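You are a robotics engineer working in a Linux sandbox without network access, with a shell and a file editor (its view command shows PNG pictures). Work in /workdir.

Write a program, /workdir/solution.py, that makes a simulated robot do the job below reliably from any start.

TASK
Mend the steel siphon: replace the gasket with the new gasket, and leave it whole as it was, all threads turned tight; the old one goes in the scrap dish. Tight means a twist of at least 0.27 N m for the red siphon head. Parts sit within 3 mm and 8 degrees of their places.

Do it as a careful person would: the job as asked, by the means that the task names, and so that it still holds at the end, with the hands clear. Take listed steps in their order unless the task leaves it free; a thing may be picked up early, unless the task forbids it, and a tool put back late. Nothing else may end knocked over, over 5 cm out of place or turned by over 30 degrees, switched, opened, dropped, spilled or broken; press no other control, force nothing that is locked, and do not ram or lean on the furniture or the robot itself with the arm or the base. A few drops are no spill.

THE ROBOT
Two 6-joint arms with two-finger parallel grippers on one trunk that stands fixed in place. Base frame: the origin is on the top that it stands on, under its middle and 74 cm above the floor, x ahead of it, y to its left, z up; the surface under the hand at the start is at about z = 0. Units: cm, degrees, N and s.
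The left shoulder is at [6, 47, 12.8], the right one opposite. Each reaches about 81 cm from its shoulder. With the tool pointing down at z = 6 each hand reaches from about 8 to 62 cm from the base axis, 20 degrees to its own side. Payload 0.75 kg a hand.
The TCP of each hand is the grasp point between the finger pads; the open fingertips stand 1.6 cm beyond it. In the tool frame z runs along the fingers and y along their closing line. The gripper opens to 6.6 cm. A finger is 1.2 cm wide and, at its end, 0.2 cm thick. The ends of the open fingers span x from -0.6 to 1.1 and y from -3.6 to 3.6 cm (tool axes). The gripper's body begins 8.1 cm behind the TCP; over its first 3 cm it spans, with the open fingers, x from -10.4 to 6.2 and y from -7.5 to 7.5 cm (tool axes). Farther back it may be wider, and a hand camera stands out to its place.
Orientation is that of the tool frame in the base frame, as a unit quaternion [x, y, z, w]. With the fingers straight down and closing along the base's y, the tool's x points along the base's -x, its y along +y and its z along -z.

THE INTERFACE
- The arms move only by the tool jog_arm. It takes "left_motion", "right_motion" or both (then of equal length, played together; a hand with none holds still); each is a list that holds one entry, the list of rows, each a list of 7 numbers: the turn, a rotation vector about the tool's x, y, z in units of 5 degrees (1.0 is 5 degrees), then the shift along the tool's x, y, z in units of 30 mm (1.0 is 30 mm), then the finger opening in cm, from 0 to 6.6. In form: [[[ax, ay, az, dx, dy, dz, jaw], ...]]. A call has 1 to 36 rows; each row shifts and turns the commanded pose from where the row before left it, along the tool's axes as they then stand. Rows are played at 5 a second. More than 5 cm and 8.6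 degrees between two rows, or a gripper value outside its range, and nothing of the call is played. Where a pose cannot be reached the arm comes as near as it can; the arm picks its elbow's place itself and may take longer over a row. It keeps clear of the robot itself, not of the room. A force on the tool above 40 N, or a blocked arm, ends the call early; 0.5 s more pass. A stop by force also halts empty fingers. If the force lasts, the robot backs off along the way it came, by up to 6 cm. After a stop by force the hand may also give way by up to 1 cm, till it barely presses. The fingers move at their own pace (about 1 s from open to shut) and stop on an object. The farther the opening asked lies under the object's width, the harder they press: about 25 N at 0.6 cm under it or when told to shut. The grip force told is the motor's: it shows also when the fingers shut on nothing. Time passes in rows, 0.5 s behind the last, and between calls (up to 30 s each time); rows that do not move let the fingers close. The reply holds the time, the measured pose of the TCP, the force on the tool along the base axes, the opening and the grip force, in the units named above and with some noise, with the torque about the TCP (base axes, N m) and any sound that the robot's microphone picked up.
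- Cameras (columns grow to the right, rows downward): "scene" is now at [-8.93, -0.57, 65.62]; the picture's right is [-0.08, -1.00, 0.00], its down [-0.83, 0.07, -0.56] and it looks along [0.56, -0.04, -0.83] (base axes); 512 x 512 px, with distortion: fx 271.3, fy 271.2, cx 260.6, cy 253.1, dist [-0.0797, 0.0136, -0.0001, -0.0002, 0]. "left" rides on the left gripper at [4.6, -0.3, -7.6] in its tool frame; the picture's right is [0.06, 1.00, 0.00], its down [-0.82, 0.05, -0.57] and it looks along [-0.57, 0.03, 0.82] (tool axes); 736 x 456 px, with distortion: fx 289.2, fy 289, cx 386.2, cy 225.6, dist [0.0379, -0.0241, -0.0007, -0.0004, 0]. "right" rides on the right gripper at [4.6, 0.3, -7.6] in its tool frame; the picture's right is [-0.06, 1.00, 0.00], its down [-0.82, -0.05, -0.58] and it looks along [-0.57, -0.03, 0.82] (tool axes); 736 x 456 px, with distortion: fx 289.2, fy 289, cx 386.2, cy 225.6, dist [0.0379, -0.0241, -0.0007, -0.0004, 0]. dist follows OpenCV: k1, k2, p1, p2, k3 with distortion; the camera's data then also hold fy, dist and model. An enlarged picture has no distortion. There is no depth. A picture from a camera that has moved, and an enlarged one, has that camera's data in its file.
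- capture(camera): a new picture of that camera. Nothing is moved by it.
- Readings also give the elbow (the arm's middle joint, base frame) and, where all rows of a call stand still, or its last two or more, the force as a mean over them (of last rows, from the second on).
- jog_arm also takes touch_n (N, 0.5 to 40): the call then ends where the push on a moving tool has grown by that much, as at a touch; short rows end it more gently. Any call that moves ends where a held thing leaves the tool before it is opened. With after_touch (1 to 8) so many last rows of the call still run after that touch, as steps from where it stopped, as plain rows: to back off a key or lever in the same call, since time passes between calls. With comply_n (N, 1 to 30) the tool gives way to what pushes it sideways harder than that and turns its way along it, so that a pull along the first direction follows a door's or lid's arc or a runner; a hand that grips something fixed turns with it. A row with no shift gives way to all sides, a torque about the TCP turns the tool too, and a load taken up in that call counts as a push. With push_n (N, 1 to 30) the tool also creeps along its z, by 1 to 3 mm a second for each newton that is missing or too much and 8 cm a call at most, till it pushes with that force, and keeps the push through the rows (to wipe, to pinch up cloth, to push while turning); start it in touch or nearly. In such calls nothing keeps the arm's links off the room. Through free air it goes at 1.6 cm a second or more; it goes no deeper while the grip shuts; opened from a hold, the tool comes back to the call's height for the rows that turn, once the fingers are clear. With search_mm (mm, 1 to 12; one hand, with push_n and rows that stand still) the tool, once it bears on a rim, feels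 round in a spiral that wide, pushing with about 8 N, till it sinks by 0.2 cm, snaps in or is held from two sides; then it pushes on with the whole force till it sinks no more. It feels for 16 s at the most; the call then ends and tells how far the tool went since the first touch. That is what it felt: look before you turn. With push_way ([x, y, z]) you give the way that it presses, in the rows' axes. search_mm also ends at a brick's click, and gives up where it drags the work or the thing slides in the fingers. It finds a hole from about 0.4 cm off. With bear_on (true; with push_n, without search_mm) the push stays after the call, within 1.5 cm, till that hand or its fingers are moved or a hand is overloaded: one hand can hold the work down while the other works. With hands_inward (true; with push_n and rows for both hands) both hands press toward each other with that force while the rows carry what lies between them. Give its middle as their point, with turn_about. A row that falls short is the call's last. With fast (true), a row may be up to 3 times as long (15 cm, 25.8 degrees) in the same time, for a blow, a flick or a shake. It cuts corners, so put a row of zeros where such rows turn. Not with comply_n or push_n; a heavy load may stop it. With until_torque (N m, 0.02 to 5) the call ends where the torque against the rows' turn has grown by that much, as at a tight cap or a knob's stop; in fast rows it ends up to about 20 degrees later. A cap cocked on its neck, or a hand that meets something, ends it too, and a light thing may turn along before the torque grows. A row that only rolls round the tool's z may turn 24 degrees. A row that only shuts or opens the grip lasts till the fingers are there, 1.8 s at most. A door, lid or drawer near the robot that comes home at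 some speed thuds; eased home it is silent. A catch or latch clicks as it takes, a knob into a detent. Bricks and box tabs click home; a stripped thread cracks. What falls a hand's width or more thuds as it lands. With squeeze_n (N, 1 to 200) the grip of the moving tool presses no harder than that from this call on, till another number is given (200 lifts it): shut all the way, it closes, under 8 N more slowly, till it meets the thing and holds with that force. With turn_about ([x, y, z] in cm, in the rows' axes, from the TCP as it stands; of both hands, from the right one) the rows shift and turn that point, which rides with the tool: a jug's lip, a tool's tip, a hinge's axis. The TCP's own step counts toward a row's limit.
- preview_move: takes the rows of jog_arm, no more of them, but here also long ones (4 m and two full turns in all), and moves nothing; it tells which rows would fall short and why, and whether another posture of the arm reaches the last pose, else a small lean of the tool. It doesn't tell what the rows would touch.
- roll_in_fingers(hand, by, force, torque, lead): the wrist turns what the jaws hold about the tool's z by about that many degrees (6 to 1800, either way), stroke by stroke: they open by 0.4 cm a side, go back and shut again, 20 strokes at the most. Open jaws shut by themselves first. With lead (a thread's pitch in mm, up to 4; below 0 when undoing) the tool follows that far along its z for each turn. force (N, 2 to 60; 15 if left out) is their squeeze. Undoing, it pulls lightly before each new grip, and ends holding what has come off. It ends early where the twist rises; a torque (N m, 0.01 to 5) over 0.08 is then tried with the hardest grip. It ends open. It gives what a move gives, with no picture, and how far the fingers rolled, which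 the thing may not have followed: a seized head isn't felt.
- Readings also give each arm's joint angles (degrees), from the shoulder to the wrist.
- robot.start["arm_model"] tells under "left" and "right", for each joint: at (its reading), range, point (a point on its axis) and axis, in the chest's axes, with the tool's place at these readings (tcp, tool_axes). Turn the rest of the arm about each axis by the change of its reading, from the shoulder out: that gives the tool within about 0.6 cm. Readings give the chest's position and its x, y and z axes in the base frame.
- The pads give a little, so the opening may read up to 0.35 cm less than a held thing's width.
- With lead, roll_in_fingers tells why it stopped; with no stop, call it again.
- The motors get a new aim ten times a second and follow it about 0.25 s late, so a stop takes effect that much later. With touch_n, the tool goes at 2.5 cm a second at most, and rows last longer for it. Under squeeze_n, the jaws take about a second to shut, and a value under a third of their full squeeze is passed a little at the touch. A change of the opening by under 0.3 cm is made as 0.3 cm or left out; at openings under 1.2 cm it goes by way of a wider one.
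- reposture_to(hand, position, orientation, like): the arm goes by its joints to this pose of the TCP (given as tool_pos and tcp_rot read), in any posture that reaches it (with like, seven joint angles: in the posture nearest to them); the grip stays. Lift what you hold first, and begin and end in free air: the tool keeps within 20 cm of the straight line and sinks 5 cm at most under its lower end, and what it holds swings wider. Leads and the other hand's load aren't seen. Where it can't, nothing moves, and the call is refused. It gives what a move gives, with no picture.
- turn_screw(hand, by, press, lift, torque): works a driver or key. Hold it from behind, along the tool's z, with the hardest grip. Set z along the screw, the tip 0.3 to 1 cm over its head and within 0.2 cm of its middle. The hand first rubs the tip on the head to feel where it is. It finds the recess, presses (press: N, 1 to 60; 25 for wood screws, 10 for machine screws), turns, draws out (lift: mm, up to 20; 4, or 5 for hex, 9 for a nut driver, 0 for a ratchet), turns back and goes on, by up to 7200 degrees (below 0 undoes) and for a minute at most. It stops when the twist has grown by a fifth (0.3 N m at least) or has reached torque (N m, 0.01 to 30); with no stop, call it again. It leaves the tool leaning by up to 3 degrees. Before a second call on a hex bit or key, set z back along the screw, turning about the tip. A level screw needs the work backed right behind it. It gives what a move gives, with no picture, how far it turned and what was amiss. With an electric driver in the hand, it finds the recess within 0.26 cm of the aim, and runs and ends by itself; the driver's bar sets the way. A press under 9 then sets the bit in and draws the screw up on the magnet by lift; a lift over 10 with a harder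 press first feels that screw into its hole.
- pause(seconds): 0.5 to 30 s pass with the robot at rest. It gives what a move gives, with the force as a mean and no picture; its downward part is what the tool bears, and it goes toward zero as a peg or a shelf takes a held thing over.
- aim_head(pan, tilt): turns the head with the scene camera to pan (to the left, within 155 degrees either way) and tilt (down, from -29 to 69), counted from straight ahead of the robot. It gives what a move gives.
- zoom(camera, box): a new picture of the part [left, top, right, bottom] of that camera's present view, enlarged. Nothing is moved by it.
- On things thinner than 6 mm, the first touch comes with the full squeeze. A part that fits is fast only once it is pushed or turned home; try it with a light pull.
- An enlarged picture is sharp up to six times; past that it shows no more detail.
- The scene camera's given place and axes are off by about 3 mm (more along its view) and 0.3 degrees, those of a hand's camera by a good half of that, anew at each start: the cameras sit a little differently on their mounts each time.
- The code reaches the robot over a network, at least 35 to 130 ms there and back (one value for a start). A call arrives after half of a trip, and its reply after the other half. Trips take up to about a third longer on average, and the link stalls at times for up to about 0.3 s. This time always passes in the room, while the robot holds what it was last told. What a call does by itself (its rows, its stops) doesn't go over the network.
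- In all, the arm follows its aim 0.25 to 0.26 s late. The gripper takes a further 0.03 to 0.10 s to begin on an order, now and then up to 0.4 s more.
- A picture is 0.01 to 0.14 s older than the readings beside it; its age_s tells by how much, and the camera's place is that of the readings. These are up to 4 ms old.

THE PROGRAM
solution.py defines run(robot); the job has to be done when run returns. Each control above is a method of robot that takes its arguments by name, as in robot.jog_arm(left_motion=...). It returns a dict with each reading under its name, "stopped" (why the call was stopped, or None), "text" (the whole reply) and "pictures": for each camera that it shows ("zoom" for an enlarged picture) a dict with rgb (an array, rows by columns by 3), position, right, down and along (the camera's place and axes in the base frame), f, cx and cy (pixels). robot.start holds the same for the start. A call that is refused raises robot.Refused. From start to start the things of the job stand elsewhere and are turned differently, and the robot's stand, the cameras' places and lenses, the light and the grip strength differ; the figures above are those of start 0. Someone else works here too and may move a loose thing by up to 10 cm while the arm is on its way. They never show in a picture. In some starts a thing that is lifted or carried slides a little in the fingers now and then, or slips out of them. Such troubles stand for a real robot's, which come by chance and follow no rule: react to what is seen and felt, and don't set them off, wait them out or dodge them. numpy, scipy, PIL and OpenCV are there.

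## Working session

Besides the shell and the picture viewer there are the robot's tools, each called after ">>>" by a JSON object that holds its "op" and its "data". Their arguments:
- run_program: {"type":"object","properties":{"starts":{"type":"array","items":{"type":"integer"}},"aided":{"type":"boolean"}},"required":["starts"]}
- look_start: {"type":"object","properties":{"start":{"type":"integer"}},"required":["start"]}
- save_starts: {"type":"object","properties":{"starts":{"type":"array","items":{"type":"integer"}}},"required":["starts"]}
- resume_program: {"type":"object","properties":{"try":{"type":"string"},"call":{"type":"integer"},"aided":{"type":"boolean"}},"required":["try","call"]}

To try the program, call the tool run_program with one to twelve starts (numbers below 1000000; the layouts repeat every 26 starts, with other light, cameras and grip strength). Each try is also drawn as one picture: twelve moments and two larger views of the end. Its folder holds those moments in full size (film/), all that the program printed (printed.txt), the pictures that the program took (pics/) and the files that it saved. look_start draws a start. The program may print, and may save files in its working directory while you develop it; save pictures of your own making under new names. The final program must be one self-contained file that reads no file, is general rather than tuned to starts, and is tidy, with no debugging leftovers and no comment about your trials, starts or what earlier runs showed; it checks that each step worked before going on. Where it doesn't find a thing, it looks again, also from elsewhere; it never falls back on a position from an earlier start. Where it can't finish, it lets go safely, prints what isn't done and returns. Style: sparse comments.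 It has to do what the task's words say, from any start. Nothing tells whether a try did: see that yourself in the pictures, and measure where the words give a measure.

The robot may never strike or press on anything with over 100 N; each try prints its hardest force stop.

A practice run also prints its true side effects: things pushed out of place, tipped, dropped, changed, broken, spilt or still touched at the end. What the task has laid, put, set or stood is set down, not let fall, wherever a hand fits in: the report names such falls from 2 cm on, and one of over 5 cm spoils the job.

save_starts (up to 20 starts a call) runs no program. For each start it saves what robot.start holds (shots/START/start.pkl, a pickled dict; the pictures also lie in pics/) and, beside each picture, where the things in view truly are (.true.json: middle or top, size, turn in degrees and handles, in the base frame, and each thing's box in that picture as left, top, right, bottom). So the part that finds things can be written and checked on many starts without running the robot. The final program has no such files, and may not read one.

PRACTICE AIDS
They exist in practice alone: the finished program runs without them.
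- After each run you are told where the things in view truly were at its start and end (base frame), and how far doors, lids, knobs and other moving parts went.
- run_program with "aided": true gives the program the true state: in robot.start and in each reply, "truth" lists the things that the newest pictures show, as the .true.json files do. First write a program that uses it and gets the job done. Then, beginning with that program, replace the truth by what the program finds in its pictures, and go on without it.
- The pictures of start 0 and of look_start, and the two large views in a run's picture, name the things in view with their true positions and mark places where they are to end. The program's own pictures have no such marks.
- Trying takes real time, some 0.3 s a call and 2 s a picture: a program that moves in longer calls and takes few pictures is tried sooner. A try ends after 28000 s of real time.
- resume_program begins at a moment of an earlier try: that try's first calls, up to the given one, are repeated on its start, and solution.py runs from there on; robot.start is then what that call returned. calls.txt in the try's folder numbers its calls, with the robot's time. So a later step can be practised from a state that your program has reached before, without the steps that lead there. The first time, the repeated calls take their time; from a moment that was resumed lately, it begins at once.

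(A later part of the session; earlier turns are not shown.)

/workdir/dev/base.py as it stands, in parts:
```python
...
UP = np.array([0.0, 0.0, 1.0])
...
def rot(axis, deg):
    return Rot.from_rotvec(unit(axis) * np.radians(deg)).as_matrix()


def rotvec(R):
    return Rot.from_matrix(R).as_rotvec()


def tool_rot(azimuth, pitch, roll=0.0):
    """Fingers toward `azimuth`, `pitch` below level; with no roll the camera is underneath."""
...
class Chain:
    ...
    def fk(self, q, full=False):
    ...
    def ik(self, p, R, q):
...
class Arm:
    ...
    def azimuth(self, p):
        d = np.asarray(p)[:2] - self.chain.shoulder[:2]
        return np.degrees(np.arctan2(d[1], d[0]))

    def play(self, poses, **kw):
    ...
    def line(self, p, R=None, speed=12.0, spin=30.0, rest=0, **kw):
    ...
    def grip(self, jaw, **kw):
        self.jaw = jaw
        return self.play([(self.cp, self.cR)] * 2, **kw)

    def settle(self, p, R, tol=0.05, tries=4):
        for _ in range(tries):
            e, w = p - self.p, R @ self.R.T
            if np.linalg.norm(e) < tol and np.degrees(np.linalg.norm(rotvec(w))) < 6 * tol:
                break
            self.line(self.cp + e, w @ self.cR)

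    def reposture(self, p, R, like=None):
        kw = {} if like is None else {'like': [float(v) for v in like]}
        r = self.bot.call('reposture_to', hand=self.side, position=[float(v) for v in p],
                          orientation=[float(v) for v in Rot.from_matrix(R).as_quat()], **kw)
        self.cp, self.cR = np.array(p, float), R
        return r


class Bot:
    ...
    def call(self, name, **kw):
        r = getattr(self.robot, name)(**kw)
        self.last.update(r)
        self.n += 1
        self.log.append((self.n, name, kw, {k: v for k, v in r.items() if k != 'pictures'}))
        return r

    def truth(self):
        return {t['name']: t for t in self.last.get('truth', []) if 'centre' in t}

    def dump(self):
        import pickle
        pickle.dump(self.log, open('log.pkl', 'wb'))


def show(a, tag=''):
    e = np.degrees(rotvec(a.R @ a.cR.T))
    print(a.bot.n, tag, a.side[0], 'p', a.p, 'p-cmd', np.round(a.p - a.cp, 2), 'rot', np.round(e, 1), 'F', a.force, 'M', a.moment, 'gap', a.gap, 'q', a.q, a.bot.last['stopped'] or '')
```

View /workdir/pics/m.png

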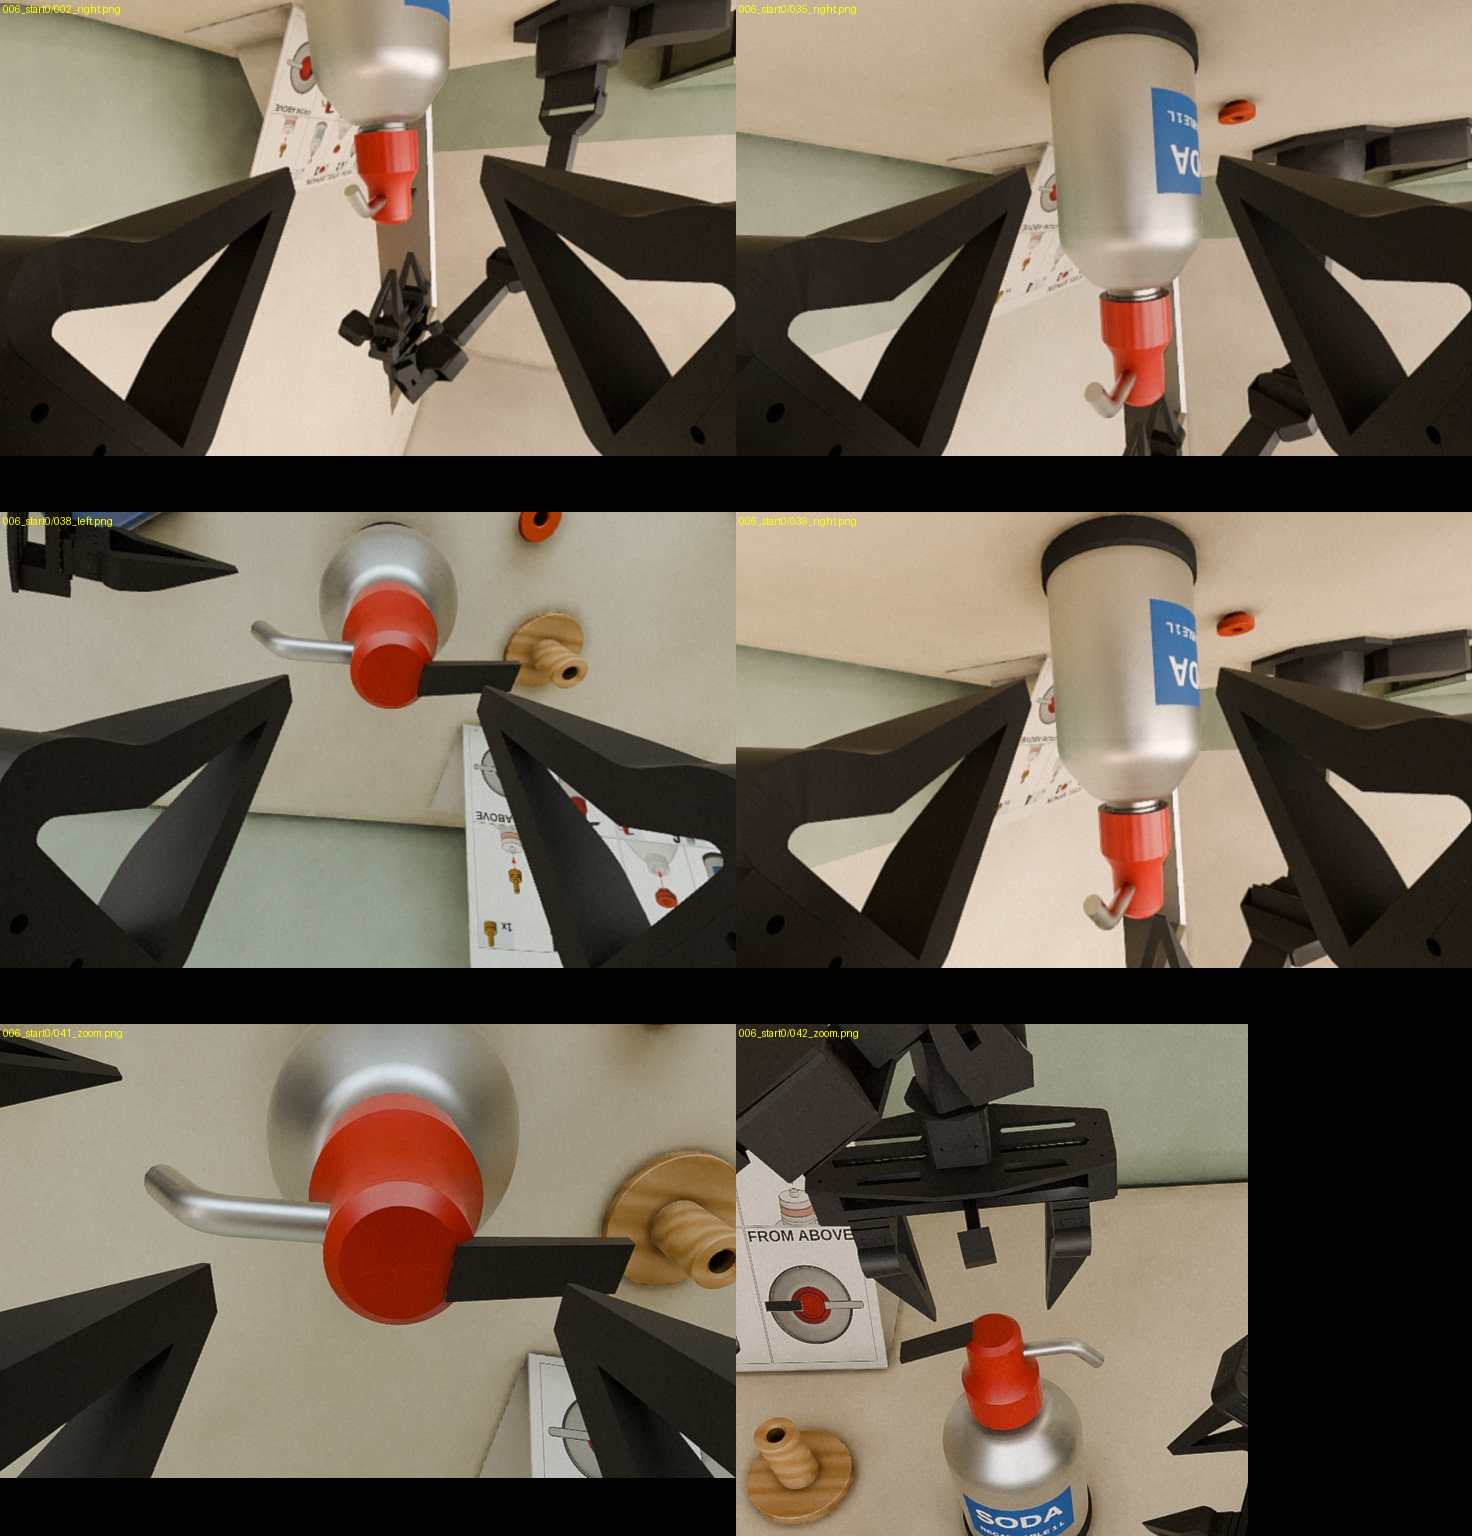

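```bash
cd /workdir; cat > dev/vis.py <<'E'


class View:
    """A picture with its camera; rows of R are right, down and along."""

    def __init__(self, pic):
        self.rgb = np.asarray(pic['rgb'])[..., :3]
        self.p = np.array(pic['position'], float)
        self.R = Rot.from_matrix(np.array([pic['right'], pic['down'], pic['along']], float)).as_matrix()
        self.f = np.array([pic['f'], pic.get('fy', pic['f'])], float)
        self.c = np.array([pic['cx'], pic['cy']], float)
        self.dist = np.array(pic.get('dist', np.zeros(5)), float)
        self.h, self.w = self.rgb.shape[:2]

    def moved(self, p, R):
        v = object.__new__(View)
        v.__dict__.update(self.__dict__, p=p, R=R)
        return v

    def project(self, P):
        c = (np.asarray(P, float) - self.p) @ self.R.T
        z = np.maximum(c[..., 2], 1e-3)
        x, y = c[..., 0] / z, c[..., 1] / z
        k1, k2, p1, p2, k3 = self.dist
        r2 = np.minimum(x * x + y * y, 3.0)
        g = 1 + r2 * (k1 + r2 * (k2 + r2 * k3))
        u = x * g + 2 * p1 * x * y + p2 * (r2 + 2 * x * x)
        v = y * g + p1 * (r2 + 2 * y * y) + 2 * p2 * x * y
        return np.stack([u, v], -1) * self.f + self.c

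    def rays(self, uv):
        K = np.array([[self.f[0], 0, self.c[0]], [0, self.f[1], self.c[1]], [0, 0, 1]])
        n = cv2.undistortPoints(np.asarray(uv, float).reshape(-1, 1, 2), K, self.dist).reshape(-1, 2)
        d = np.column_stack([n, np.ones(len(n))]) @ self.R
        return d / np.linalg.norm(d, axis=1, keepdims=True)

    def on_level(self, uv, z):
        d = self.rays(uv)
        return self.p + d * ((z - self.p[2]) / d[:, 2])[:, None]
E
cat > dev/tools.py <<'E'
import json,pickle,glob,sys
exec(open('/workdir/dev/base.py').read()); exec(open('/workdir/dev/vis.py').read())
from PIL import Image
np.set_printoptions(precision=3,suppress=True,linewidth=200)
def load(f):
    f=f.rsplit('.',1)[0] if f.endswith(('.png','.json')) else f
    d=json.load(open(f+'.json')); d['rgb']=np.array(Image.open(f+'.png').convert('RGB')); return View(d)
def circ(c,r,n=90):
    a=np.linspace(0,2*np.pi,n,endpoint=False); return np.asarray(c)+r*np.column_stack([np.cos(a),np.sin(a),0*a])
def overlay(v,pts,out,s=2,box=None,col=(0,255,0)):
    im=cv2.resize(v.rgb,None,fx=s,fy=s,interpolation=cv2.INTER_CUBIC)
    for P in pts:
        uv=v.project(P) if P.shape[-1]==3 else P
        for u in (uv+0.5)*s-0.5:
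            if 0<=u[0]<im.shape[1]-1 and 0<=u[1]<im.shape[0]-1: im[int(round(u[1])),int(round(u[0]))]=col
    if box: im=im[box[1]*s:box[3]*s,box[0]*s:box[2]*s]
    if out: Image.fromarray(im).save(out)
    return im
E
python3 - <<'E'
exec(open('/workdir/dev/tools.py').read())
v=load('runs/006_start0/pics/038_left')
P=np.array([[25.6,5,24.9],[30.6,25,7.5],[18.1,18.8,1.6],[25.6,5,12.5]])
print(v.project(P))
uv=np.array([[388,164],[570,160],[541,7],[389,87]])
def res(x):
    w=v.moved(v.p+x[:3],v.R@Rot.from_rotvec(x[3:]).as_matrix().T)
    return np.r_[(w.project(P)-uv).ravel(),x[:3]*0.5]
s=least_squares(res,np.zeros(6)); print(s.x[:3],np.degrees(s.x[3:]),s.fun)
# boxes at the start
for i in range(6):
  for c in ['left']:
    v=load(f'shots/{i}/pics/000_{c}')
    for t in json.load(open(f'shots/{i}/pics/000_{c}.true.json'))['things']:
        if t['name'] in('tube stand','new gasket'):
            C=np.array(t['centre']);h=np.array(t['size'])/2
            K=np.array([[a,b,cc] for a in(-1,1) for b in(-1,1) for cc in(-1,1)])*h@rot(UP,t['yaw']).T+C
            u=v.project(K); print(i,t['name'],t['box'],(np.array(t['box'][:2])+t['box'][2:])/2,(u.min(0)+u.max(0))/2)
E
```

```text
[[385.843 153.435]
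 [576.511 146.686]
 [536.288  -9.927]
 [384.498  92.388]]
[-0.635 -0.514 -0.128] [-0.371 -1.66   5.117] [ 0.71  -2.237 -2.859  1.425  2.712 -3.436 -1.372  5.681 -0.318 -0.257 -0.064]
0 new gasket [382, -85, 417, -35] [399.5 -60. ] [388.642 -62.597]
0 tube stand [397, 38, 467, 116] [432.  77.] [440.539  78.671]Traceback (most recent call last):
  File "<stdin>", line 18, in <module>
KeyError: 'box'
```

```bash
cd /workdir; cat > dev/e2.py <<'E'

def run(robot):
    import pickle
    b=Bot(robot); L=Arm(b,'left'); Rr=Arm(b,'right')
    out=[]
    for A,p,R in [(L,[25,15,28],tool_rot(0,90)),(L,[15,25,8],tool_rot(0,90)),(Rr,[22,-10,20],tool_rot(68,20)),(Rr,[25,-2,35],tool_rot(68,10))]:
        A.reposture(p,R)
        q0,_=A.chain.ik(A.cp,A.cR,A.q)
        s=np.array([1,1,0,1,1,-1,1.])
        for d in list(np.arange(0,2.1,.25))+list(np.arange(1.75,-2.1,-.25))+list(np.arange(-1.75,1.1,.25))+[1,1,1,-1,-1,1,-1,0.5,0.5,0,0]:
            q=q0+s*d
            A.play([A.chain.fk(q)])
            out.append((A.side,q,A.q,A.p,A.R,A.force,A.moment,b.last['clock']))
    pickle.dump((out,robot.start['arm_model'],robot.start['chest position']),open('jt.pkl','wb'))
E
cat dev/base.py dev/e2.py > solution.py; python3 -c "import matplotlib; print(matplotlib.__version__)"
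```

```text
Traceback (most recent call last):
  File "<string>", line 1, in <module>
    import matplotlib; print(matplotlib.__version__)
    ^^^^^^^^^^^^^^^^^
ModuleNotFoundError: No module named 'matplotlib'
```

>>> {"op": "run_program", "data": {"starts": [0,7], "aided": true}}

```text
start 0: the program ran to its end; ended at 161 s after 196 calls; force stops 0; side effects: none; picture: runs/007_start0/film.png
truly, at the start (base frame, cm): new gasket middle [18.1, 18.8, 0.8], turned 129.0 degrees; red siphon head middle [25.6, 4.5, 21.1], turned -90.0 degrees; scrap dish top [19.2, -22.6, 0.4], turned -63.0 degrees; steel siphon bottle middle [25.6, 5.0, 9.3], turned -90.0 degrees; tube stand middle [30.6, 25.0, 3.8], turned -90.0 degrees; leaflet middle [52.9, 38.8, 13.3], turned -93.0 degrees; scrap dish middle [19.2, -22.6, 1.3], turned -63.0 degrees
truly, at the end (base frame, cm): new gasket middle [21.6, 25.3, 0.8], turned 129.0 degrees; red siphon head middle [25.6, 4.5, 21.1], turned -90.0 degrees; scrap dish top [19.2, -22.6, 0.4], turned -63.0 degrees; tube stand middle [30.6, 25.0, 3.8], turned -90.0 degrees; steel siphon bottle middle [25.6, 5.0, 9.3], turned -90.0 degrees; scrap dish middle [19.2, -22.6, 1.3], turned -63.0 degrees; leaflet middle [52.9, 38.8, 13.3], turned -93.0 degrees

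start 7: the program ran to its end; ended at 159 s after 196 calls; force stops 1, the hardest at 50 N; side effects: none; picture: runs/007_start7/film.png
truly, at the start (base frame, cm): new gasket middle [21.5, 21.3, 0.8], turned 50.0 degrees; red siphon head middle [25.6, 9.5, 21.1], turned -90.0 degrees; scrap dish top [22.3, -11.4, 0.4], turned -124.0 degrees; tube stand middle [30.6, 30.0, 3.8], turned -90.0 degrees; steel siphon bottle middle [25.6, 10.0, 9.3], turned -90.0 degrees; leaflet middle [49.4, 49.3, 13.3], turned -86.0 degrees
truly, at the end (base frame, cm): new gasket middle [21.5, 21.3, 0.8], turned 50.0 degrees; red siphon head middle [25.6, 9.5, 21.1], turned -90.0 degrees; scrap dish top [22.3, -11.4, 0.4], turned -124.0 degrees; steel siphon bottle middle [25.6, 10.0, 9.3], turned -90.0 degrees; tube stand middle [30.6, 30.0, 3.8], turned -90.0 degrees; scrap dish middle [22.3, -11.4, 1.3], turned -124.0 degrees; leaflet middle [49.4, 49.3, 13.3], turned -86.0 degrees
```

```bash
cd /workdir; cat >> dev/tools.py <<'E'
def plot(panels,out,cols=3,W=420,H=260):
    rows=(len(panels)+cols-1)//cols
    M=np.full((rows*H,cols*W,3),255,np.uint8)
    C=[(200,0,0),(0,130,0),(0,0,220),(200,120,0),(150,0,150),(0,150,150),(0,0,0),(120,120,120)]
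    for k,(title,series) in enumerate(panels):
        x0,y0=(k%cols)*W,(k//cols)*H
        X=np.concatenate([s[0] for s in series]);Y=np.concatenate([s[1] for s in series])
        xa,xb,ya,yb=X.min(),X.max()+1e-9,Y.min(),Y.max()+1e-9
        f=lambda x,y:(int(x0+45+(x-xa)/(xb-xa)*(W-55)),int(y0+H-20-(y-ya)/(yb-ya)*(H-40)))
        if ya<0<yb: cv2.line(M,f(xa,0),f(xb,0),(200,200,200))
        for j,s in enumerate(series):
            P=[f(x,y) for x,y in zip(s[0],s[1])]
            if len(s)<3:
                for a,b in zip(P,P[1:]): cv2.line(M,a,b,C[j%8])
            for a in P: cv2.circle(M,a,2,C[j%8],-1)
        for t,pos in [(title,(x0+50,y0+12)),(f'{yb:.2f}',(x0,y0+25)),(f'{ya:.2f}',(x0,y0+H-20)),(f'{xa:.2f}',(x0+45,y0+H-5)),(f'{xb:.2f}',(x0+W-50,y0+H-5))]:
            cv2.putText(M,t,pos,0,0.4,(0,0,0))
    Image.fromarray(M).save(out)
E
python3 - <<'E'
exec(open('/workdir/dev/tools.py').read())
o,m,c=pickle.load(open('runs/007_start0/jt.pkl','rb'))
n=len(o)//4
P=[]
for j in [0,1,3,4,5,6]:
    S=[]
    for k in range(4):
        d=o[k*n:(k+1)*n]
        qc=np.array([x[1][j] for x in d]);q=np.array([x[2][j] for x in d])
        S.append((np.arange(n),qc-q))
    S.append((np.arange(n),(qc-qc[0])/4))
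    P.append((f'j{j} cmd-q',S))
plot(P,'pics/p.png',2,640,300)
for k in range(4): print(o[k*n][1],o[k*n][2])
ch={s:Chain(m[s],np.array(c)) for s in m}
E=np.array([np.r_[ch[x[0]].fk(x[2])[0]-x[3],np.degrees(rotvec(ch[x[0]].fk(x[2])[1]@x[4].T))] for x in o]).reshape(4,n,6)
print(E.mean(1),E.std(1))
E
```

```text
[ 59.259   3.467   0.     75.775   0.04  100.783  59.226] [ 59.2   4.8   0.   75.9   0.1 100.9  59.1]
[ 67.682 -14.971   0.    135.712   0.054  59.279  67.614] [ 67.5 -14.2   0.  135.7   0.2  59.4  67.5]
[ 65.338 -18.009   0.    140.971 -11.121 -13.118   9.88 ] [ 65.1 -17.8   0.  141.2 -12.2 -12.8  11.1]
[ 66.469 -11.992   0.    111.354  64.299   1.66  -64.603] [ 66.4 -11.8   0.  112.2  36.6   1.8 -36.8]
[[-0.02  -0.002 -0.024  0.014  0.01  -0.015]
 [-0.028  0.009 -0.013 -0.001  0.008  0.002]
 [-0.024  0.007 -0.008  0.021  0.003  0.019]
 [-0.027  0.003 -0.009  0.003 -0.001  0.002]] [[0.023 0.018 0.027 0.069 0.055 0.063]
 [0.018 0.024 0.017 0.078 0.053 0.066]
 [0.023 0.019 0.029 0.058 0.055 0.061]
 [0.03  0.02  0.034 0.06  0.057 0.061]]
```

View /workdir/pics/p.png

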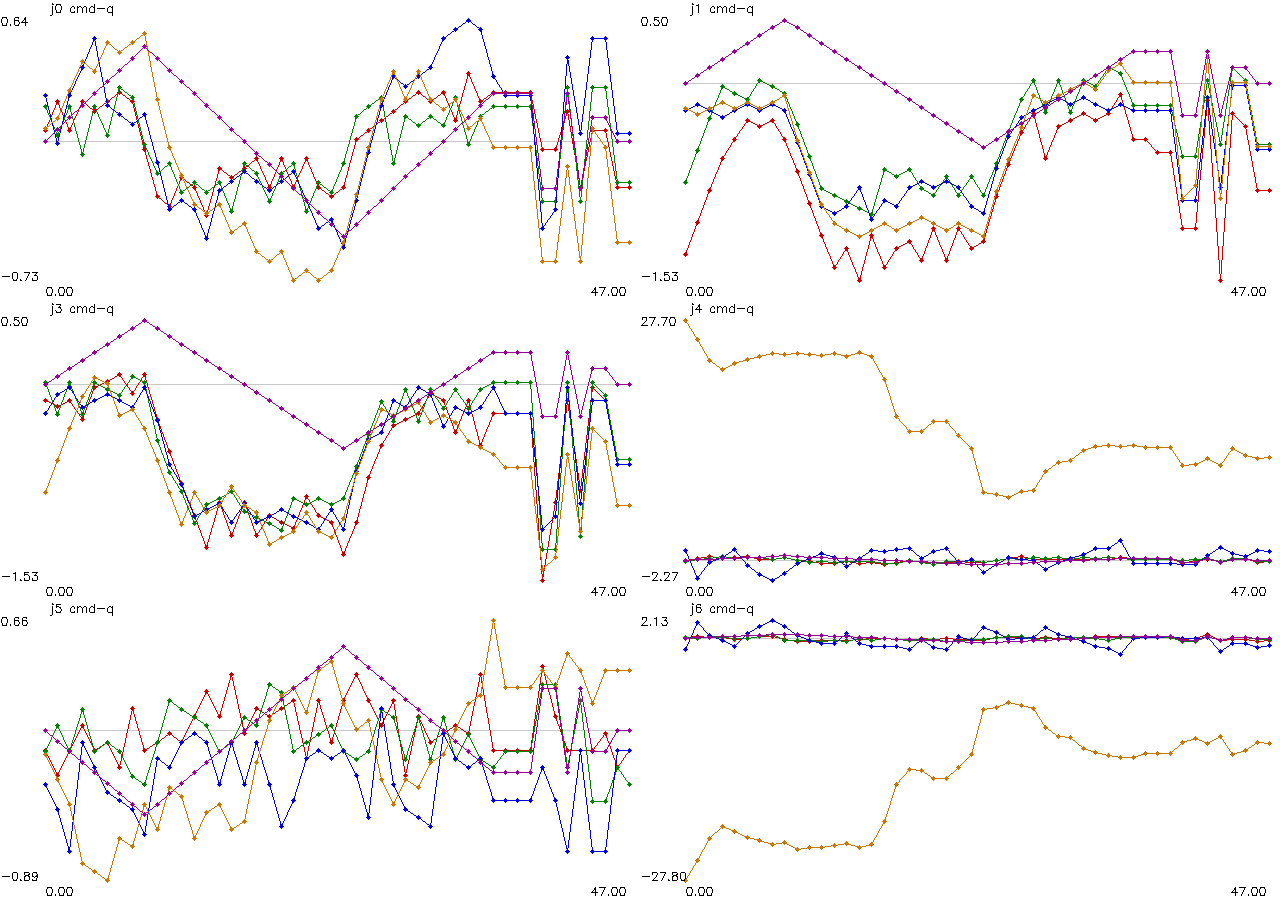

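```bash
cd /workdir; cat > dev/e3.py <<'E'

def tr(b,*names):
    T=b.truth()
    print('   ', '; '.join(f"{k}: {v['centre']} {v['size']} y{v['yaw']} t{v['tilt']} {v['foot_top_z']}" for k,v in T.items() if not names or any(n in k for n in names)))
def run(robot):
    b=Bot(robot); L=Arm(b,'left'); Rr=Arm(b,'right')
    B=np.array([25.6,5.0,0])
    az=Rr.azimuth(B); d=np.array([np.cos(np.radians(az)),np.sin(np.radians(az)),0])
    Rr.reposture(B-d*14+[0,0,25],tool_rot(az,40)); show(Rr,'rep')
    E=Rot.from_rotvec(np.radians([-0.4,-1.7,0])).as_matrix().T
    off=np.array([0.44,0.16,0])
    def Rj(j): return E@rot(UP,j-5)@tool_rot(0,90)
    L.reposture(B+off+[0,0,29],Rj(0)); L.line(L.cp,Rj(-90),spin=35); show(L)
    for k in range(5):
        z=19.6+0.15*k
        L.line(B+off+[0,0,z]); L.settle(B+off+[0,0,z],Rj(-90),0.1); show(L,'down')
        if k==0: b.call('capture',camera='left'); b.call('capture',camera='right')
        L.grip(0); show(L,'grip')
        for j in (-80,-45,0,45,90):
            L.line(L.cp+[0,0,0.03],Rj(j),spin=30); show(L,'turn'); tr(b,'head','bottle')
        b.call('capture',camera='right'); tr(b,'head','bottle')
        L.grip(6.6); L.line(B+off+[0,0,28.5]); L.line(L.cp,Rj(0)); L.line(L.cp,Rj(-90))
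        b.call('capture',camera='scene'); tr(b)
    b.dump()
E
cat dev/base.py dev/e3.py > solution.py
```

```text
(no output)
```

>>> {"op": "run_program", "data": {"starts": [0], "aided": true}}

```text
start 0: the program ran to its end; ended at 150 s after 87 calls; force stops 0; side effects: none; picture: runs/008_start0/film.png
truly, at the start (base frame, cm): new gasket middle [18.1, 18.8, 0.8], turned 129.0 degrees; red siphon head middle [25.6, 4.5, 21.1], turned -90.0 degrees; scrap dish top [19.2, -22.6, 0.4], turned -63.0 degrees; steel siphon bottle middle [25.6, 5.0, 9.3], turned -90.0 degrees; tube stand middle [30.6, 25.0, 3.8], turned -90.0 degrees; leaflet middle [52.9, 38.8, 13.3], turned -93.0 degrees; scrap dish middle [19.2, -22.6, 1.3], turned -63.0 degrees
truly, at the end (base frame, cm): new gasket middle [18.1, 18.8, 0.8], turned 129.0 degrees; red siphon head middle [25.9, 4.1, 21.1], turned 47.0 degrees; scrap dish top [19.2, -22.6, 0.4], turned -63.0 degrees; steel siphon bottle middle [25.6, 3.7, 9.3], turned 47.0 degrees; scrap dish middle [19.2, -22.6, 1.3], turned -63.0 degrees; tube stand middle [30.6, 25.0, 3.8], turned -90.0 degrees
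.14 20.6 ] p-cmd [ 0.2   0.14 -1.73] rot [1.9 0.7 0.4] F [-0.8  0.2 -1.4] M [0.13 0.01 0.02] gap 6.61 q [ 63.9  21.9   0.   64.    1.2  94.7 -31.2] 
76 grip l p [25.92  4.98 20.54] p-cmd [ 0.07 -0.02 -1.79] rot [1.7 0.7 0.2] F [-0.3  1.   0.3] M [-0.11  0.08 -0.04] gap 5.08 q [ 64.1  21.9   0.   64.1   1.4  94.4 -31.2] 
77 turn l p [26.    5.21 20.55] p-cmd [ 0.15  0.21 -1.81] rot [ 1.6  0.5 -0.6] F [-3.4 11.5 -3.7] M [-0.09 -0.46 -0.37] gap 5.09 q [ 64.   23.5   0.   61.7   1.   97.7 -21.5] 
    red siphon head: [25.5, 5.4, 21.1] [13.0, 5.2, 7.6] y-121.0 t0 [17.3, 24.9]; steel siphon bottle: [25.8, 5.8, 9.3] [11.0, 11.0, 18.5] y-121.0 t0 [0.0, 18.5]
78 turn l p [25.62  5.02 20.6 ] p-cmd [-0.23  0.02 -1.79] rot [ 1.8  1.1 -1.4] F [-1.8  6.4  0.6] M [-0.06  0.03 -0.4 ] gap 5.08 q [64.3 23.8  0.  61.1  1.5 98.3 13.1] 
    red siphon head: [24.9, 4.9, 21.1] [13.0, 5.2, 7.6] y-87.0 t0 [17.3, 24.9]; steel siphon bottle: [24.9, 5.4, 9.3] [11.0, 11.0, 18.5] y-87.0 t0 [0.0, 18.5]
79 turn l p [25.38  4.76 20.61] p-cmd [-0.47 -0.24 -1.81] rot [ 1.3  1.1 -1.6] F [-2.1  2.8  0. ] M [-0.29 -0.03 -0.38] gap 5.09 q [64.6 23.9  0.  60.9  1.7 98.1 58.2] 
    red siphon head: [24.7, 4.3, 21.1] [13.0, 5.2, 7.6] y-43.0 t0 [17.3, 24.9]; steel siphon bottle: [24.3, 4.6, 9.3] [11.0, 11.0, 18.5] y-43.0 t0 [0.0, 18.5]
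80 turn l p [25.56  4.8  20.63] p-cmd [-0.29 -0.2  -1.82] rot [ 1.3  0.9 -1.3] F [-2.   2.9  0.7] M [-0.31 -0.19 -0.35] gap 5.09 q [ 64.5  23.9   0.   60.8   1.6  98.  103.2] 
    red siphon head: [25.2, 4.0, 21.1] [13.0, 5.2, 7.6] y2.0 t0 [17.3, 24.9]; steel siphon bottle: [24.7, 3.9, 9.3] [11.0, 11.0, 18.5] y2.0 t0 [0.0, 18.5]
81 turn l p [25.78  4.89 20.65] p-cmd [-0.07 -0.11 -1.83] rot [ 1.6  0.6 -0.9] F [ 2.7 -5.   0.5] M [-0.04  0.08 -0.43] gap 5.09 q [ 64.3  23.9   0.   60.8   1.2  98.  148.5] 
    red siphon head: [25.9, 4.1, 21.1] [13.0, 5.2, 7.6] y47.0 t0 [17.3, 24.9]; steel siphon bottle: [25.6, 3.7, 9.3] [11.0, 11.0, 18.5] y47.0 t0 [0.0, 18.5]
    red siphon head: [25.9, 4.1, 21.1] [13.0, 5.2, 7.6] y47.0 t0 [17.3, 24.9]; steel siphon bottle: [25.6, 3.7, 9.3] [11.0, 11.0, 18.5] y47.0 t0 [0.0, 18.5]
    new gasket: [18.1, 18.8, 0.8] [3.7, 3.7, 1.6] y129.0 t0 [0.0, 1.6]; red siphon head: [25.9, 4.1, 21.1] [13.0, 5.2, 7.6] y47.0 t0 [17.3, 24.9]; steel siphon bottle: [25.6, 3.7, 9.3] [11.0, 11.0, 18.5] y47.0 t0 [0.0, 18.5]; scrap dish: [19.2, -22.6, 1.3] [13.0, 10.0, 2.5] y-63.0 t0 [0.0, 2.5]; tube stand: [30.6, 25.0, 3.8] [9.0, 9.0, 7.5] y-90.0 t0 [0.0, 7.5]
```

```bash
cd /workdir; cut -c1-220 runs/008_start0/printed.txt | head -36; ls runs/008_start0/pics | head -30; grep -i "sound\|heard" -r runs/008_start0/printed.txt | head
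```

```text
1 rep r p [20.85 -8.31 24.57] p-cmd [ 0.19 -0.21 -0.43] rot [-0.7  0.2 -0.5] F [ 1.9 -0.5  2.8] M [-0.13  0.08  0.  ] gap 6.61 q [ 69.  -17.1   0.  117.9  -0.2  30.    0.2] 
3  l p [26.11  4.86 27.94] p-cmd [ 0.07 -0.3  -1.06] rot [1.1 0.6 0.4] F [ 2.  -5.   3.4] M [ 0.07 -0.06  0.09] gap 6.61 q [ 63.9  29.5   0.   37.1   1.5 115.8 -30.2] 
8 down l p [26.21  4.98 19.9 ] p-cmd [ 0.09 -0.18 -1.46] rot [ 2.   0.7 -0.2] F [  5.9 -11.4   3.8] M [ 0.07  0.06 -0.09] gap 6.61 q [ 63.8  22.    0.   65.2   1.2  93.1 -31. ] 
11 grip l p [25.76  4.97 19.88] p-cmd [-0.36 -0.19 -1.48] rot [ 1.9  1.  -0.5] F [ 2.5 -8.5  1.1] M [ 0.23 -0.26  0.06] gap 5.15 q [ 64.1  21.7   0.   65.7   1.6  93.  -31. ] 
12 turn l p [26.4   5.3  19.93] p-cmd [ 0.28  0.14 -1.46] rot [ 1.5  0.3 -0.2] F [-3.3  9.6 -4. ] M [-0.25 -0.25 -0.17] gap 5.15 q [ 63.5  23.4   0.   62.9   0.9  96.4 -21.6] 
    red siphon head: [26.3, 4.9, 21.2] [13.0, 5.2, 7.6] y-80.0 t1 [17.3, 25.0]; steel siphon bottle: [26.3, 5.3, 9.3] [11.0, 11.0, 18.5] y-80.0 t1 [0.0, 18.6]
13 turn l p [25.71  5.16 19.94] p-cmd [-0.41 -0.   -1.48] rot [ 2.   1.2 -1.1] F [-1.4  2.5  0.2] M [ 0.07  0.07 -0.31] gap 5.13 q [64.1 23.7  0.  62.5  1.6 97.3 13.2] 
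    red siphon head: [25.7, 4.8, 21.1] [13.0, 5.2, 7.6] y-46.0 t0 [17.3, 24.9]; steel siphon bottle: [25.4, 5.2, 9.3] [11.0, 11.0, 18.5] y-46.0 t0 [0.0, 18.5]
14 turn l p [25.69  4.94 19.96] p-cmd [-0.43 -0.22 -1.49] rot [ 1.4  1.  -1.3] F [-2.2  0.9  0.1] M [-0.26 -0.06 -0.36] gap 5.15 q [64.2 23.7  0.  62.4  1.7 96.8 57.9] 
    red siphon head: [25.7, 4.7, 21.1] [13.0, 5.2, 7.6] y-4.0 t0 [17.3, 24.9]; steel siphon bottle: [25.2, 4.7, 9.3] [11.0, 11.0, 18.5] y-4.0 t0 [0.0, 18.5]
15 turn l p [25.8   4.98 19.99] p-cmd [-0.32 -0.18 -1.49] rot [ 1.4  0.9 -1.4] F [ 2.  -3.  -0.1] M [-0.22 -0.15 -0.32] gap 5.15 q [ 64.1  23.7   0.   62.3   1.6  96.8 102.8] 
    red siphon head: [25.8, 4.8, 21.1] [13.0, 5.2, 7.6] y37.0 t0 [17.3, 24.9]; steel siphon bottle: [25.4, 4.5, 9.3] [11.0, 11.0, 18.5] y37.0 t0 [0.0, 18.5]
16 turn l p [26.14  5.18 20.05] p-cmd [ 0.02  0.02 -1.46] rot [ 1.7  0.7 -0.9] F [-0.9  2.2  0.1] M [-0.17 -0.05 -0.33] gap 5.08 q [ 63.8  23.8   0.   62.2   1.2  97.  148. ] 
    red siphon head: [26.1, 5.0, 21.1] [13.0, 5.2, 7.6] y77.0 t0 [17.3, 24.9]; steel siphon bottle: [26.0, 4.5, 9.3] [11.0, 11.0, 18.5] y77.0 t0 [0.0, 18.5]
    red siphon head: [26.1, 5.0, 21.1] [13.0, 5.2, 7.6] y77.0 t0 [17.3, 24.9]; steel siphon bottle: [26.0, 4.5, 9.3] [11.0, 11.0, 18.5] y77.0 t0 [0.0, 18.5]
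    new gasket: [18.1, 18.8, 0.8] [3.7, 3.7, 1.6] y129.0 t0 [0.0, 1.6]; red siphon head: [26.1, 5.0, 21.1] [13.0, 5.2, 7.6] y77.0 t0 [17.3, 24.9]; steel siphon bottle: [26.0, 4.5, 9.3] [11.0, 11.0, 18.5] y77.0 t0 [0.0, 1
24 down l p [26.06  5.24 19.76] p-cmd [ 0.1  -0.16 -1.58] rot [1.7 0.9 0.3] F [ 4.2 -9.9  2.3] M [-0.08  0.04  0.07] gap 6.57 q [ 63.8  21.8   0.   65.7   1.3  93.4 -31.3] 
25 grip l p [26.14  5.29 19.76] p-cmd [ 0.18 -0.11 -1.58] rot [1.9 0.8 0.3] F [ 0.6 -2.6  0. ] M [-0.16  0.09  0.16] gap 5.06 q [ 63.7  21.8   0.   65.8   1.2  93.4 -31.4] 
26 turn l p [26.24  5.69 19.79] p-cmd [ 0.28  0.29 -1.58] rot [ 2.1  0.5 -0.5] F [-5.1 12.5 -5.3] M [-0.11 -0.36 -0.29] gap 5.06 q [ 63.5  23.    0.   63.9   0.8  96.4 -21.9] 
    red siphon head: [26.2, 5.5, 21.1] [13.0, 5.2, 7.6] y86.0 t0 [17.3, 24.9]; steel siphon bottle: [26.2, 5.0, 9.3] [11.0, 11.0, 18.5] y86.0 t0 [0.0, 18.5]
27 turn l p [25.84  5.45 19.81] p-cmd [-0.12  0.05 -1.59] rot [ 1.7  1.  -0.8] F [-1.7  3.   0.7] M [-0.03  0.09 -0.27] gap 5.06 q [63.9 23.   0.  63.8  1.5 96.4 13.1] 
    red siphon head: [25.8, 5.3, 21.1] [13.0, 5.2, 7.6] y120.0 t0 [17.3, 24.9]; steel siphon bottle: [26.0, 4.8, 9.3] [11.0, 11.0, 18.5] y120.0 t0 [0.0, 18.5]
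28 turn l p [25.51  5.21 19.85] p-cmd [-0.45 -0.19 -1.58] rot [ 1.4  1.2 -1.4] F [-1.2  0.5 -1. ] M [ 0.09  0.14 -0.41] gap 5.06 q [64.2 23.   0.  63.7  1.8 96.3 57.9] 
    red siphon head: [25.4, 5.1, 21.1] [13.0, 5.2, 7.6] y162.0 t0 [17.3, 24.9]; steel siphon bottle: [25.9, 5.0, 9.3] [11.0, 11.0, 18.5] y162.0 t0 [0.0, 18.5]
29 turn l p [25.76  5.19 19.89] p-cmd [-0.2  -0.21 -1.57] rot [ 1.4  0.8 -1.3] F [-0.8  0.5  0.6] M [-0.37 -0.18 -0.39] gap 5.08 q [ 64.1  23.1   0.   63.6   1.5  96.1 102.8] 
    red siphon head: [25.6, 5.1, 21.1] [13.0, 5.2, 7.6] y-154.0 t0 [17.3, 24.9]; steel siphon bottle: [26.0, 5.3, 9.3] [11.0, 11.0, 18.5] y-154.0 t0 [0.0, 18.5]
30 turn l p [26.17  5.37 19.89] p-cmd [ 0.21 -0.03 -1.6 ] rot [ 1.5  0.5 -0.5] F [1.5 0.7 0.1] M [-0.03 -0.12 -0.29] gap 4.99 q [ 63.7  23.1   0.   63.5   1.1  96.1 148.1] 
    red siphon head: [25.9, 5.4, 21.1] [13.0, 5.2, 7.6] y-112.0 t0 [17.3, 24.9]; steel siphon bottle: [26.1, 5.8, 9.3] [11.0, 11.0, 18.5] y-112.0 t0 [0.0, 18.5]
    red siphon head: [25.9, 5.4, 21.1] [13.0, 5.2, 7.6] y-112.0 t0 [17.3, 24.9]; steel siphon bottle: [26.1, 5.8, 9.3] [11.0, 11.0, 18.5] y-112.0 t0 [0.0, 18.5]
    new gasket: [18.1, 18.8, 0.8] [3.7, 3.7, 1.6] y129.0 t0 [0.0, 1.6]; red siphon head: [25.9, 5.4, 21.1] [13.0, 5.2, 7.6] y-112.0 t0 [17.3, 24.9]; steel siphon bottle: [26.1, 5.8, 9.3] [11.0, 11.0, 18.5] y-112.0 t0 [0.
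41 down l p [25.83  5.29 20.07] p-cmd [ 0.06  0.03 -1.58] rot [ 1.7  0.8 -0.2] F [-0.4  2.5 -2.7] M [-0.07  0.   -0.06] gap 6.59 q [ 63.9  21.7   0.   65.3   1.4  94.2 -31.2] 
42 grip l p [26.09  5.38 20.12] p-cmd [ 0.32  0.12 -1.53] rot [1.6 0.6 0.1] F [-1.3  4.6 -0.9] M [-0.19 -0.04 -0.05] gap 5.15 q [ 63.7  21.8   0.   65.1   1.2  94.2 -31.2] 
43 turn l p [25.96  5.56 20.08] p-cmd [ 0.19  0.3  -1.6 ] rot [ 1.8  0.5 -0.4] F [-4.9 10.5 -3.7] M [-0.11 -0.38 -0.37] gap 5.15 q [ 63.9  22.8   0.   63.6   1.   96.6 -21.5] 
    red siphon head: [25.6, 5.6, 21.1] [13.0, 5.2, 7.6] y-102.0 t0 [17.3, 24.9]; steel siphon bottle: [25.7, 6.1, 9.3] [11.0, 11.0, 18.5] y-102.0 t0 [0.0, 18.5]
44 turn l p [25.53  5.31 20.11] p-cmd [-0.24  0.05 -1.6 ] rot [ 1.9  1.  -1.1] F [-1.   1.8  1. ] M [-0.08  0.29 -0.42] gap 5.15 q [64.2 23.   0.  63.2  1.5 97.  13.2] 
    red siphon head: [25.1, 5.2, 21.1] [13.0, 5.2, 7.6] y-69.0 t0 [17.3, 24.9]; steel siphon bottle: [24.9, 5.6, 9.3] [11.0, 11.0, 18.5] y-69.0 t0 [0.0, 18.5]
000_left.json
000_left.png
000_right.json
000_right.png
000_scene.json
000_scene.png
010_left.json
010_left.png
011_right.json
011_right.png
021_right.json
021_right.png
027_scene.json
027_scene.png
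038_right.json
038_right.png
045_scene.json
045_scene.png
060_right.json
060_right.png
066_scene.json
066_scene.png
080_right.json
080_right.png
087_scene.json
087_scene.png
101_right.json
101_right.png
107_scene.json
107_scene.png
```

```bash
cd /workdir; python3 - <<'E'
exec(open('/workdir/dev/tools.py').read())
o,m,c=pickle.load(open('runs/007_start0/jt.pkl','rb'))
ch={s:Chain(m[s],np.array(c)) for s in m}
n=len(o)//4
tau=[]
for x in o:
    p,R,pts,axs=ch[x[0]].fk(x[2],True)
    J=np.vstack([np.cross(axs,(p-pts)/100).T,axs.T])
    tau.append(J.T@np.r_[x[5],x[6]])
tau=np.array(tau)
P=[]
for i,j in enumerate([0,1,3,4,5,6]):
    S=[]
    for k in range(4 if i in(1,2) else 2):
        d=o[k*n:(k+1)*n]
        qc=np.array([x[1][j] for x in d]);q=np.array([x[2][j] for x in d])
        S.append((qc-q,tau[k*n:(k+1)*n,i],1))
        print(j,k,np.polyfit(qc-q,tau[k*n:(k+1)*n,i],1))
    P.append((f'j{j} tau vs cmd-q',S))
plot(P,'pics/p.png',3,400,280)
E
```

```text
0 0 [-0.678 -0.045]
0 1 [-0.48  -0.034]
1 0 [-1.97  -1.455]
1 1 [-1.924 -0.738]
1 2 [-3.768 -1.677]
1 3 [-1.913 -0.8  ]
3 0 [-1.798 -1.072]
3 1 [-2.368 -1.241]
3 2 [-3.34  -1.714]
3 3 [-1.959 -1.206]
4 0 [-0.578 -0.03 ]
4 1 [-0.942  0.004]
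5 0 [-0.379 -0.118]
5 1 [-0.024 -0.104]
6 0 [-0.232 -0.012]
6 1 [-0.332 -0.025]
```

View /workdir/pics/p.png

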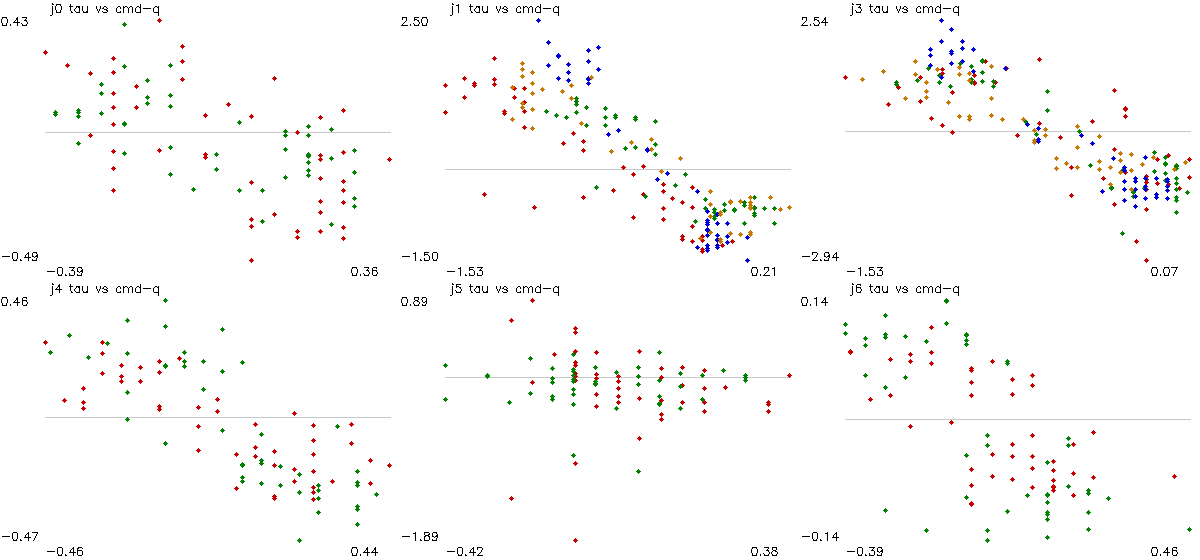

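```bash
cd /workdir; cat >> dev/base.py <<'E'


def tr(b,*names):
    T=b.truth()
    print('   ', '; '.join(f"{k}: {v['centre']} y{v['yaw']} t{v['tilt']} {v['foot_top_z']}"+('' if names else f" {v['size']}") for k,v in T.items() if not names or any(n in k for n in names)))


def extra(b):
    t=[l for l in b.last['text'].split('\n') if not l.startswith(('left_','right_','chest','head pan','clock','left joints','right joints'))]
    if t: print('    TEXT', t)
E
cat > dev/e3.py <<'E'

def run(robot):
    b=Bot(robot); L=Arm(b,'left'); Rr=Arm(b,'right')
    B=np.array([25.6,5.0,0])
    az=Rr.azimuth(B); d=np.array([np.cos(np.radians(az)),np.sin(np.radians(az)),0])
    Rr.reposture(B-d*14+[0,0,25],tool_rot(az,40)); show(Rr,'rep')
    E=Rot.from_rotvec(np.radians([-0.4,-1.7,0])).as_matrix().T
    off=np.array([0.2,0.0,0])
    def Rj(j): return E@rot(UP,j-5)@tool_rot(0,90)
    L.reposture(B+off+[0,0,29],Rj(0)); L.line(L.cp,Rj(-90),spin=35); show(L)
    for k in range(5):
        z=20+0.15*k
        L.line(B+off+[0,0,z]); show(L,'down')
        L.grip(0); show(L,'grip')
        for j in (-90,-70,0,90):
            L.line(L.cp,Rj(j),spin=30,push_n=14 if k==0 else 3); show(L,'turn'); extra(b); tr(b,'head','bottle')
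        b.call('capture',camera='right'); 
        L.grip(6.6); L.line(L.cp+[0,0,8.5]); show(L,'up'); L.line(L.cp,Rj(0)); L.line(L.cp,Rj(-90))
        b.call('capture',camera='scene'); tr(b,'head','bottle')
        L.reposture(B+off+[0,0,29],Rj(-90))
    b.dump()
E
cat dev/base.py dev/e3.py > solution.py
```

```text
(no output)
```

>>> {"op": "run_program", "data": {"starts": [0], "aided": true}}

```text
start 0: the program ran to its end; ended at 143 s after 68 calls; force stops 1, the hardest at 45 N; side effects: soda bottle was pushed out of place; picture: runs/009_start0/film.png
truly, at the start (base frame, cm): new gasket middle [18.1, 18.8, 0.8], turned 129.0 degrees; red siphon head middle [25.6, 4.5, 21.1], turned -90.0 degrees; scrap dish top [19.2, -22.6, 0.4], turned -63.0 degrees; steel siphon bottle middle [25.6, 5.0, 9.3], turned -90.0 degrees; tube stand middle [30.6, 25.0, 3.8], turned -90.0 degrees; leaflet middle [52.9, 38.8, 13.3], turned -93.0 degrees; scrap dish middle [19.2, -22.6, 1.3], turned -63.0 degrees
truly, at the end (base frame, cm): new gasket middle [18.1, 18.8, 0.8], turned 129.0 degrees; red siphon head middle [19.5, 10.2, 21.1], turned 56.0 degrees; scrap dish top [19.2, -22.6, 0.4], turned -63.0 degrees; steel siphon bottle middle [19.3, 9.8, 9.3], turned 56.0 degrees; scrap dish middle [19.2, -22.6, 1.3], turned -63.0 degrees; tube stand middle [30.6, 25.0, 3.8], turned -90.0 degrees
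81.8 148.8] 
    TEXT ['stops so far: 1, the hardest at 45 N']
    red siphon head: [20.3, 11.3, 21.1] y72.0 t0 [17.3, 24.9]; steel siphon bottle: [20.1, 10.8, 9.3] y72.0 t0 [0.0, 18.5]
51 up l p [25.88  5.31 20.27] p-cmd [ 0.08  0.31 -8.68] rot [2.  1.  0.4] F [-1.4  4.  -4.7] M [-0.05 -0.11  0.03] gap 6.61 q [ 63.9  23.4   0.   62.4   1.3  97.5 149.5] 
    red siphon head: [19.7, 10.8, 21.1] y63.0 t0 [17.3, 24.9]; steel siphon bottle: [19.5, 10.3, 9.3] y63.0 t0 [0.0, 18.5]
56 down l p [25.81  4.76 19.14] p-cmd [ 0.01 -0.24 -1.46] rot [1.6 1.1 0.4] F [  5.6 -11.3   2.9] M [0.07 0.03 0.1 ] gap 6.61 q [ 64.2  24.2   0.   63.2   1.5  95.7 -30.4] 
57 grip l p [25.79  4.81 19.14] p-cmd [-0.01 -0.19 -1.46] rot [1.8 1.  0. ] F [ 2.6 -5.5 -0.4] M [-0.1   0.02  0.  ] gap 0.0 q [ 64.2  24.2   0.   63.3   1.5  95.8 -30.7] 
58 turn l p [25.8   4.85 19.05] p-cmd [ 0.   -0.15 -1.55] rot [1.8 1.  0. ] F [  5.9 -10.7   3.3] M [0.07 0.07 0.01] gap 0.0 q [ 64.2  24.2   0.   63.5   1.5  95.6 -30.7] 
    TEXT ['stops so far: 1, the hardest at 45 N']
    red siphon head: [19.7, 10.8, 21.1] y63.0 t0 [17.3, 24.9]; steel siphon bottle: [19.5, 10.3, 9.3] y63.0 t0 [0.0, 18.5]
59 turn l p [25.84  4.88 18.04] p-cmd [ 0.04 -0.12 -2.56] rot [ 1.7  0.9 -0.4] F [ 4.7 -9.8  2.6] M [ 0.11 -0.01 -0.1 ] gap 0.0 q [ 64.2  23.9   0.   65.8   1.3  93.4 -11.1] 
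    TEXT ['stops so far: 1, the hardest at 45 N']
    red siphon head: [19.7, 10.8, 21.1] y63.0 t0 [17.3, 24.9]; steel siphon bottle: [19.5, 10.3, 9.3] y63.0 t0 [0.0, 18.5]
60 turn l p [25.68  4.99 14.71] p-cmd [-0.12 -0.01 -5.89] rot [ 1.5  0.9 -0.3] F [ 5.7 -9.8  1.2] M [ 0.11  0.   -0.09] gap 0.0 q [64.2 23.8  0.  72.4  1.5 86.7 58.9] 
    TEXT ['stops so far: 1, the hardest at 45 N']
    red siphon head: [19.7, 10.8, 21.1] y63.0 t0 [17.3, 24.9]; steel siphon bottle: [19.5, 10.3, 9.3] y63.0 t0 [0.0, 18.5]
61 turn l p [25.65  5.11 12.51] p-cmd [-0.15  0.11 -8.09] rot [ 0.8  0.5 -0.1] F [ 2.6 -3.8  2.2] M [ 0.06 -0.05 -0.1 ] gap 0.0 q [ 64.2  23.6   0.   76.8   1.5  81.6 148.8] 
    TEXT ['stops so far: 1, the hardest at 45 N']
    red siphon head: [19.7, 10.4, 21.1] y59.0 t0 [17.3, 24.9]; steel siphon bottle: [19.4, 10.0, 9.3] y59.0 t0 [0.0, 18.5]
64 up l p [25.73  5.26 20.5 ] p-cmd [-0.07  0.26 -8.6 ] rot [1.6 0.7 0.4] F [-3.5  6.6 -4.2] M [-0.06 -0.09  0.02] gap 6.61 q [ 64.1  23.1   0.   62.4   1.4  97.3 149.7] 
    red siphon head: [19.5, 10.2, 21.1] y56.0 t0 [17.3, 24.9]; steel siphon bottle: [19.3, 9.8, 9.3] y56.0 t0 [0.0, 18.5]
```

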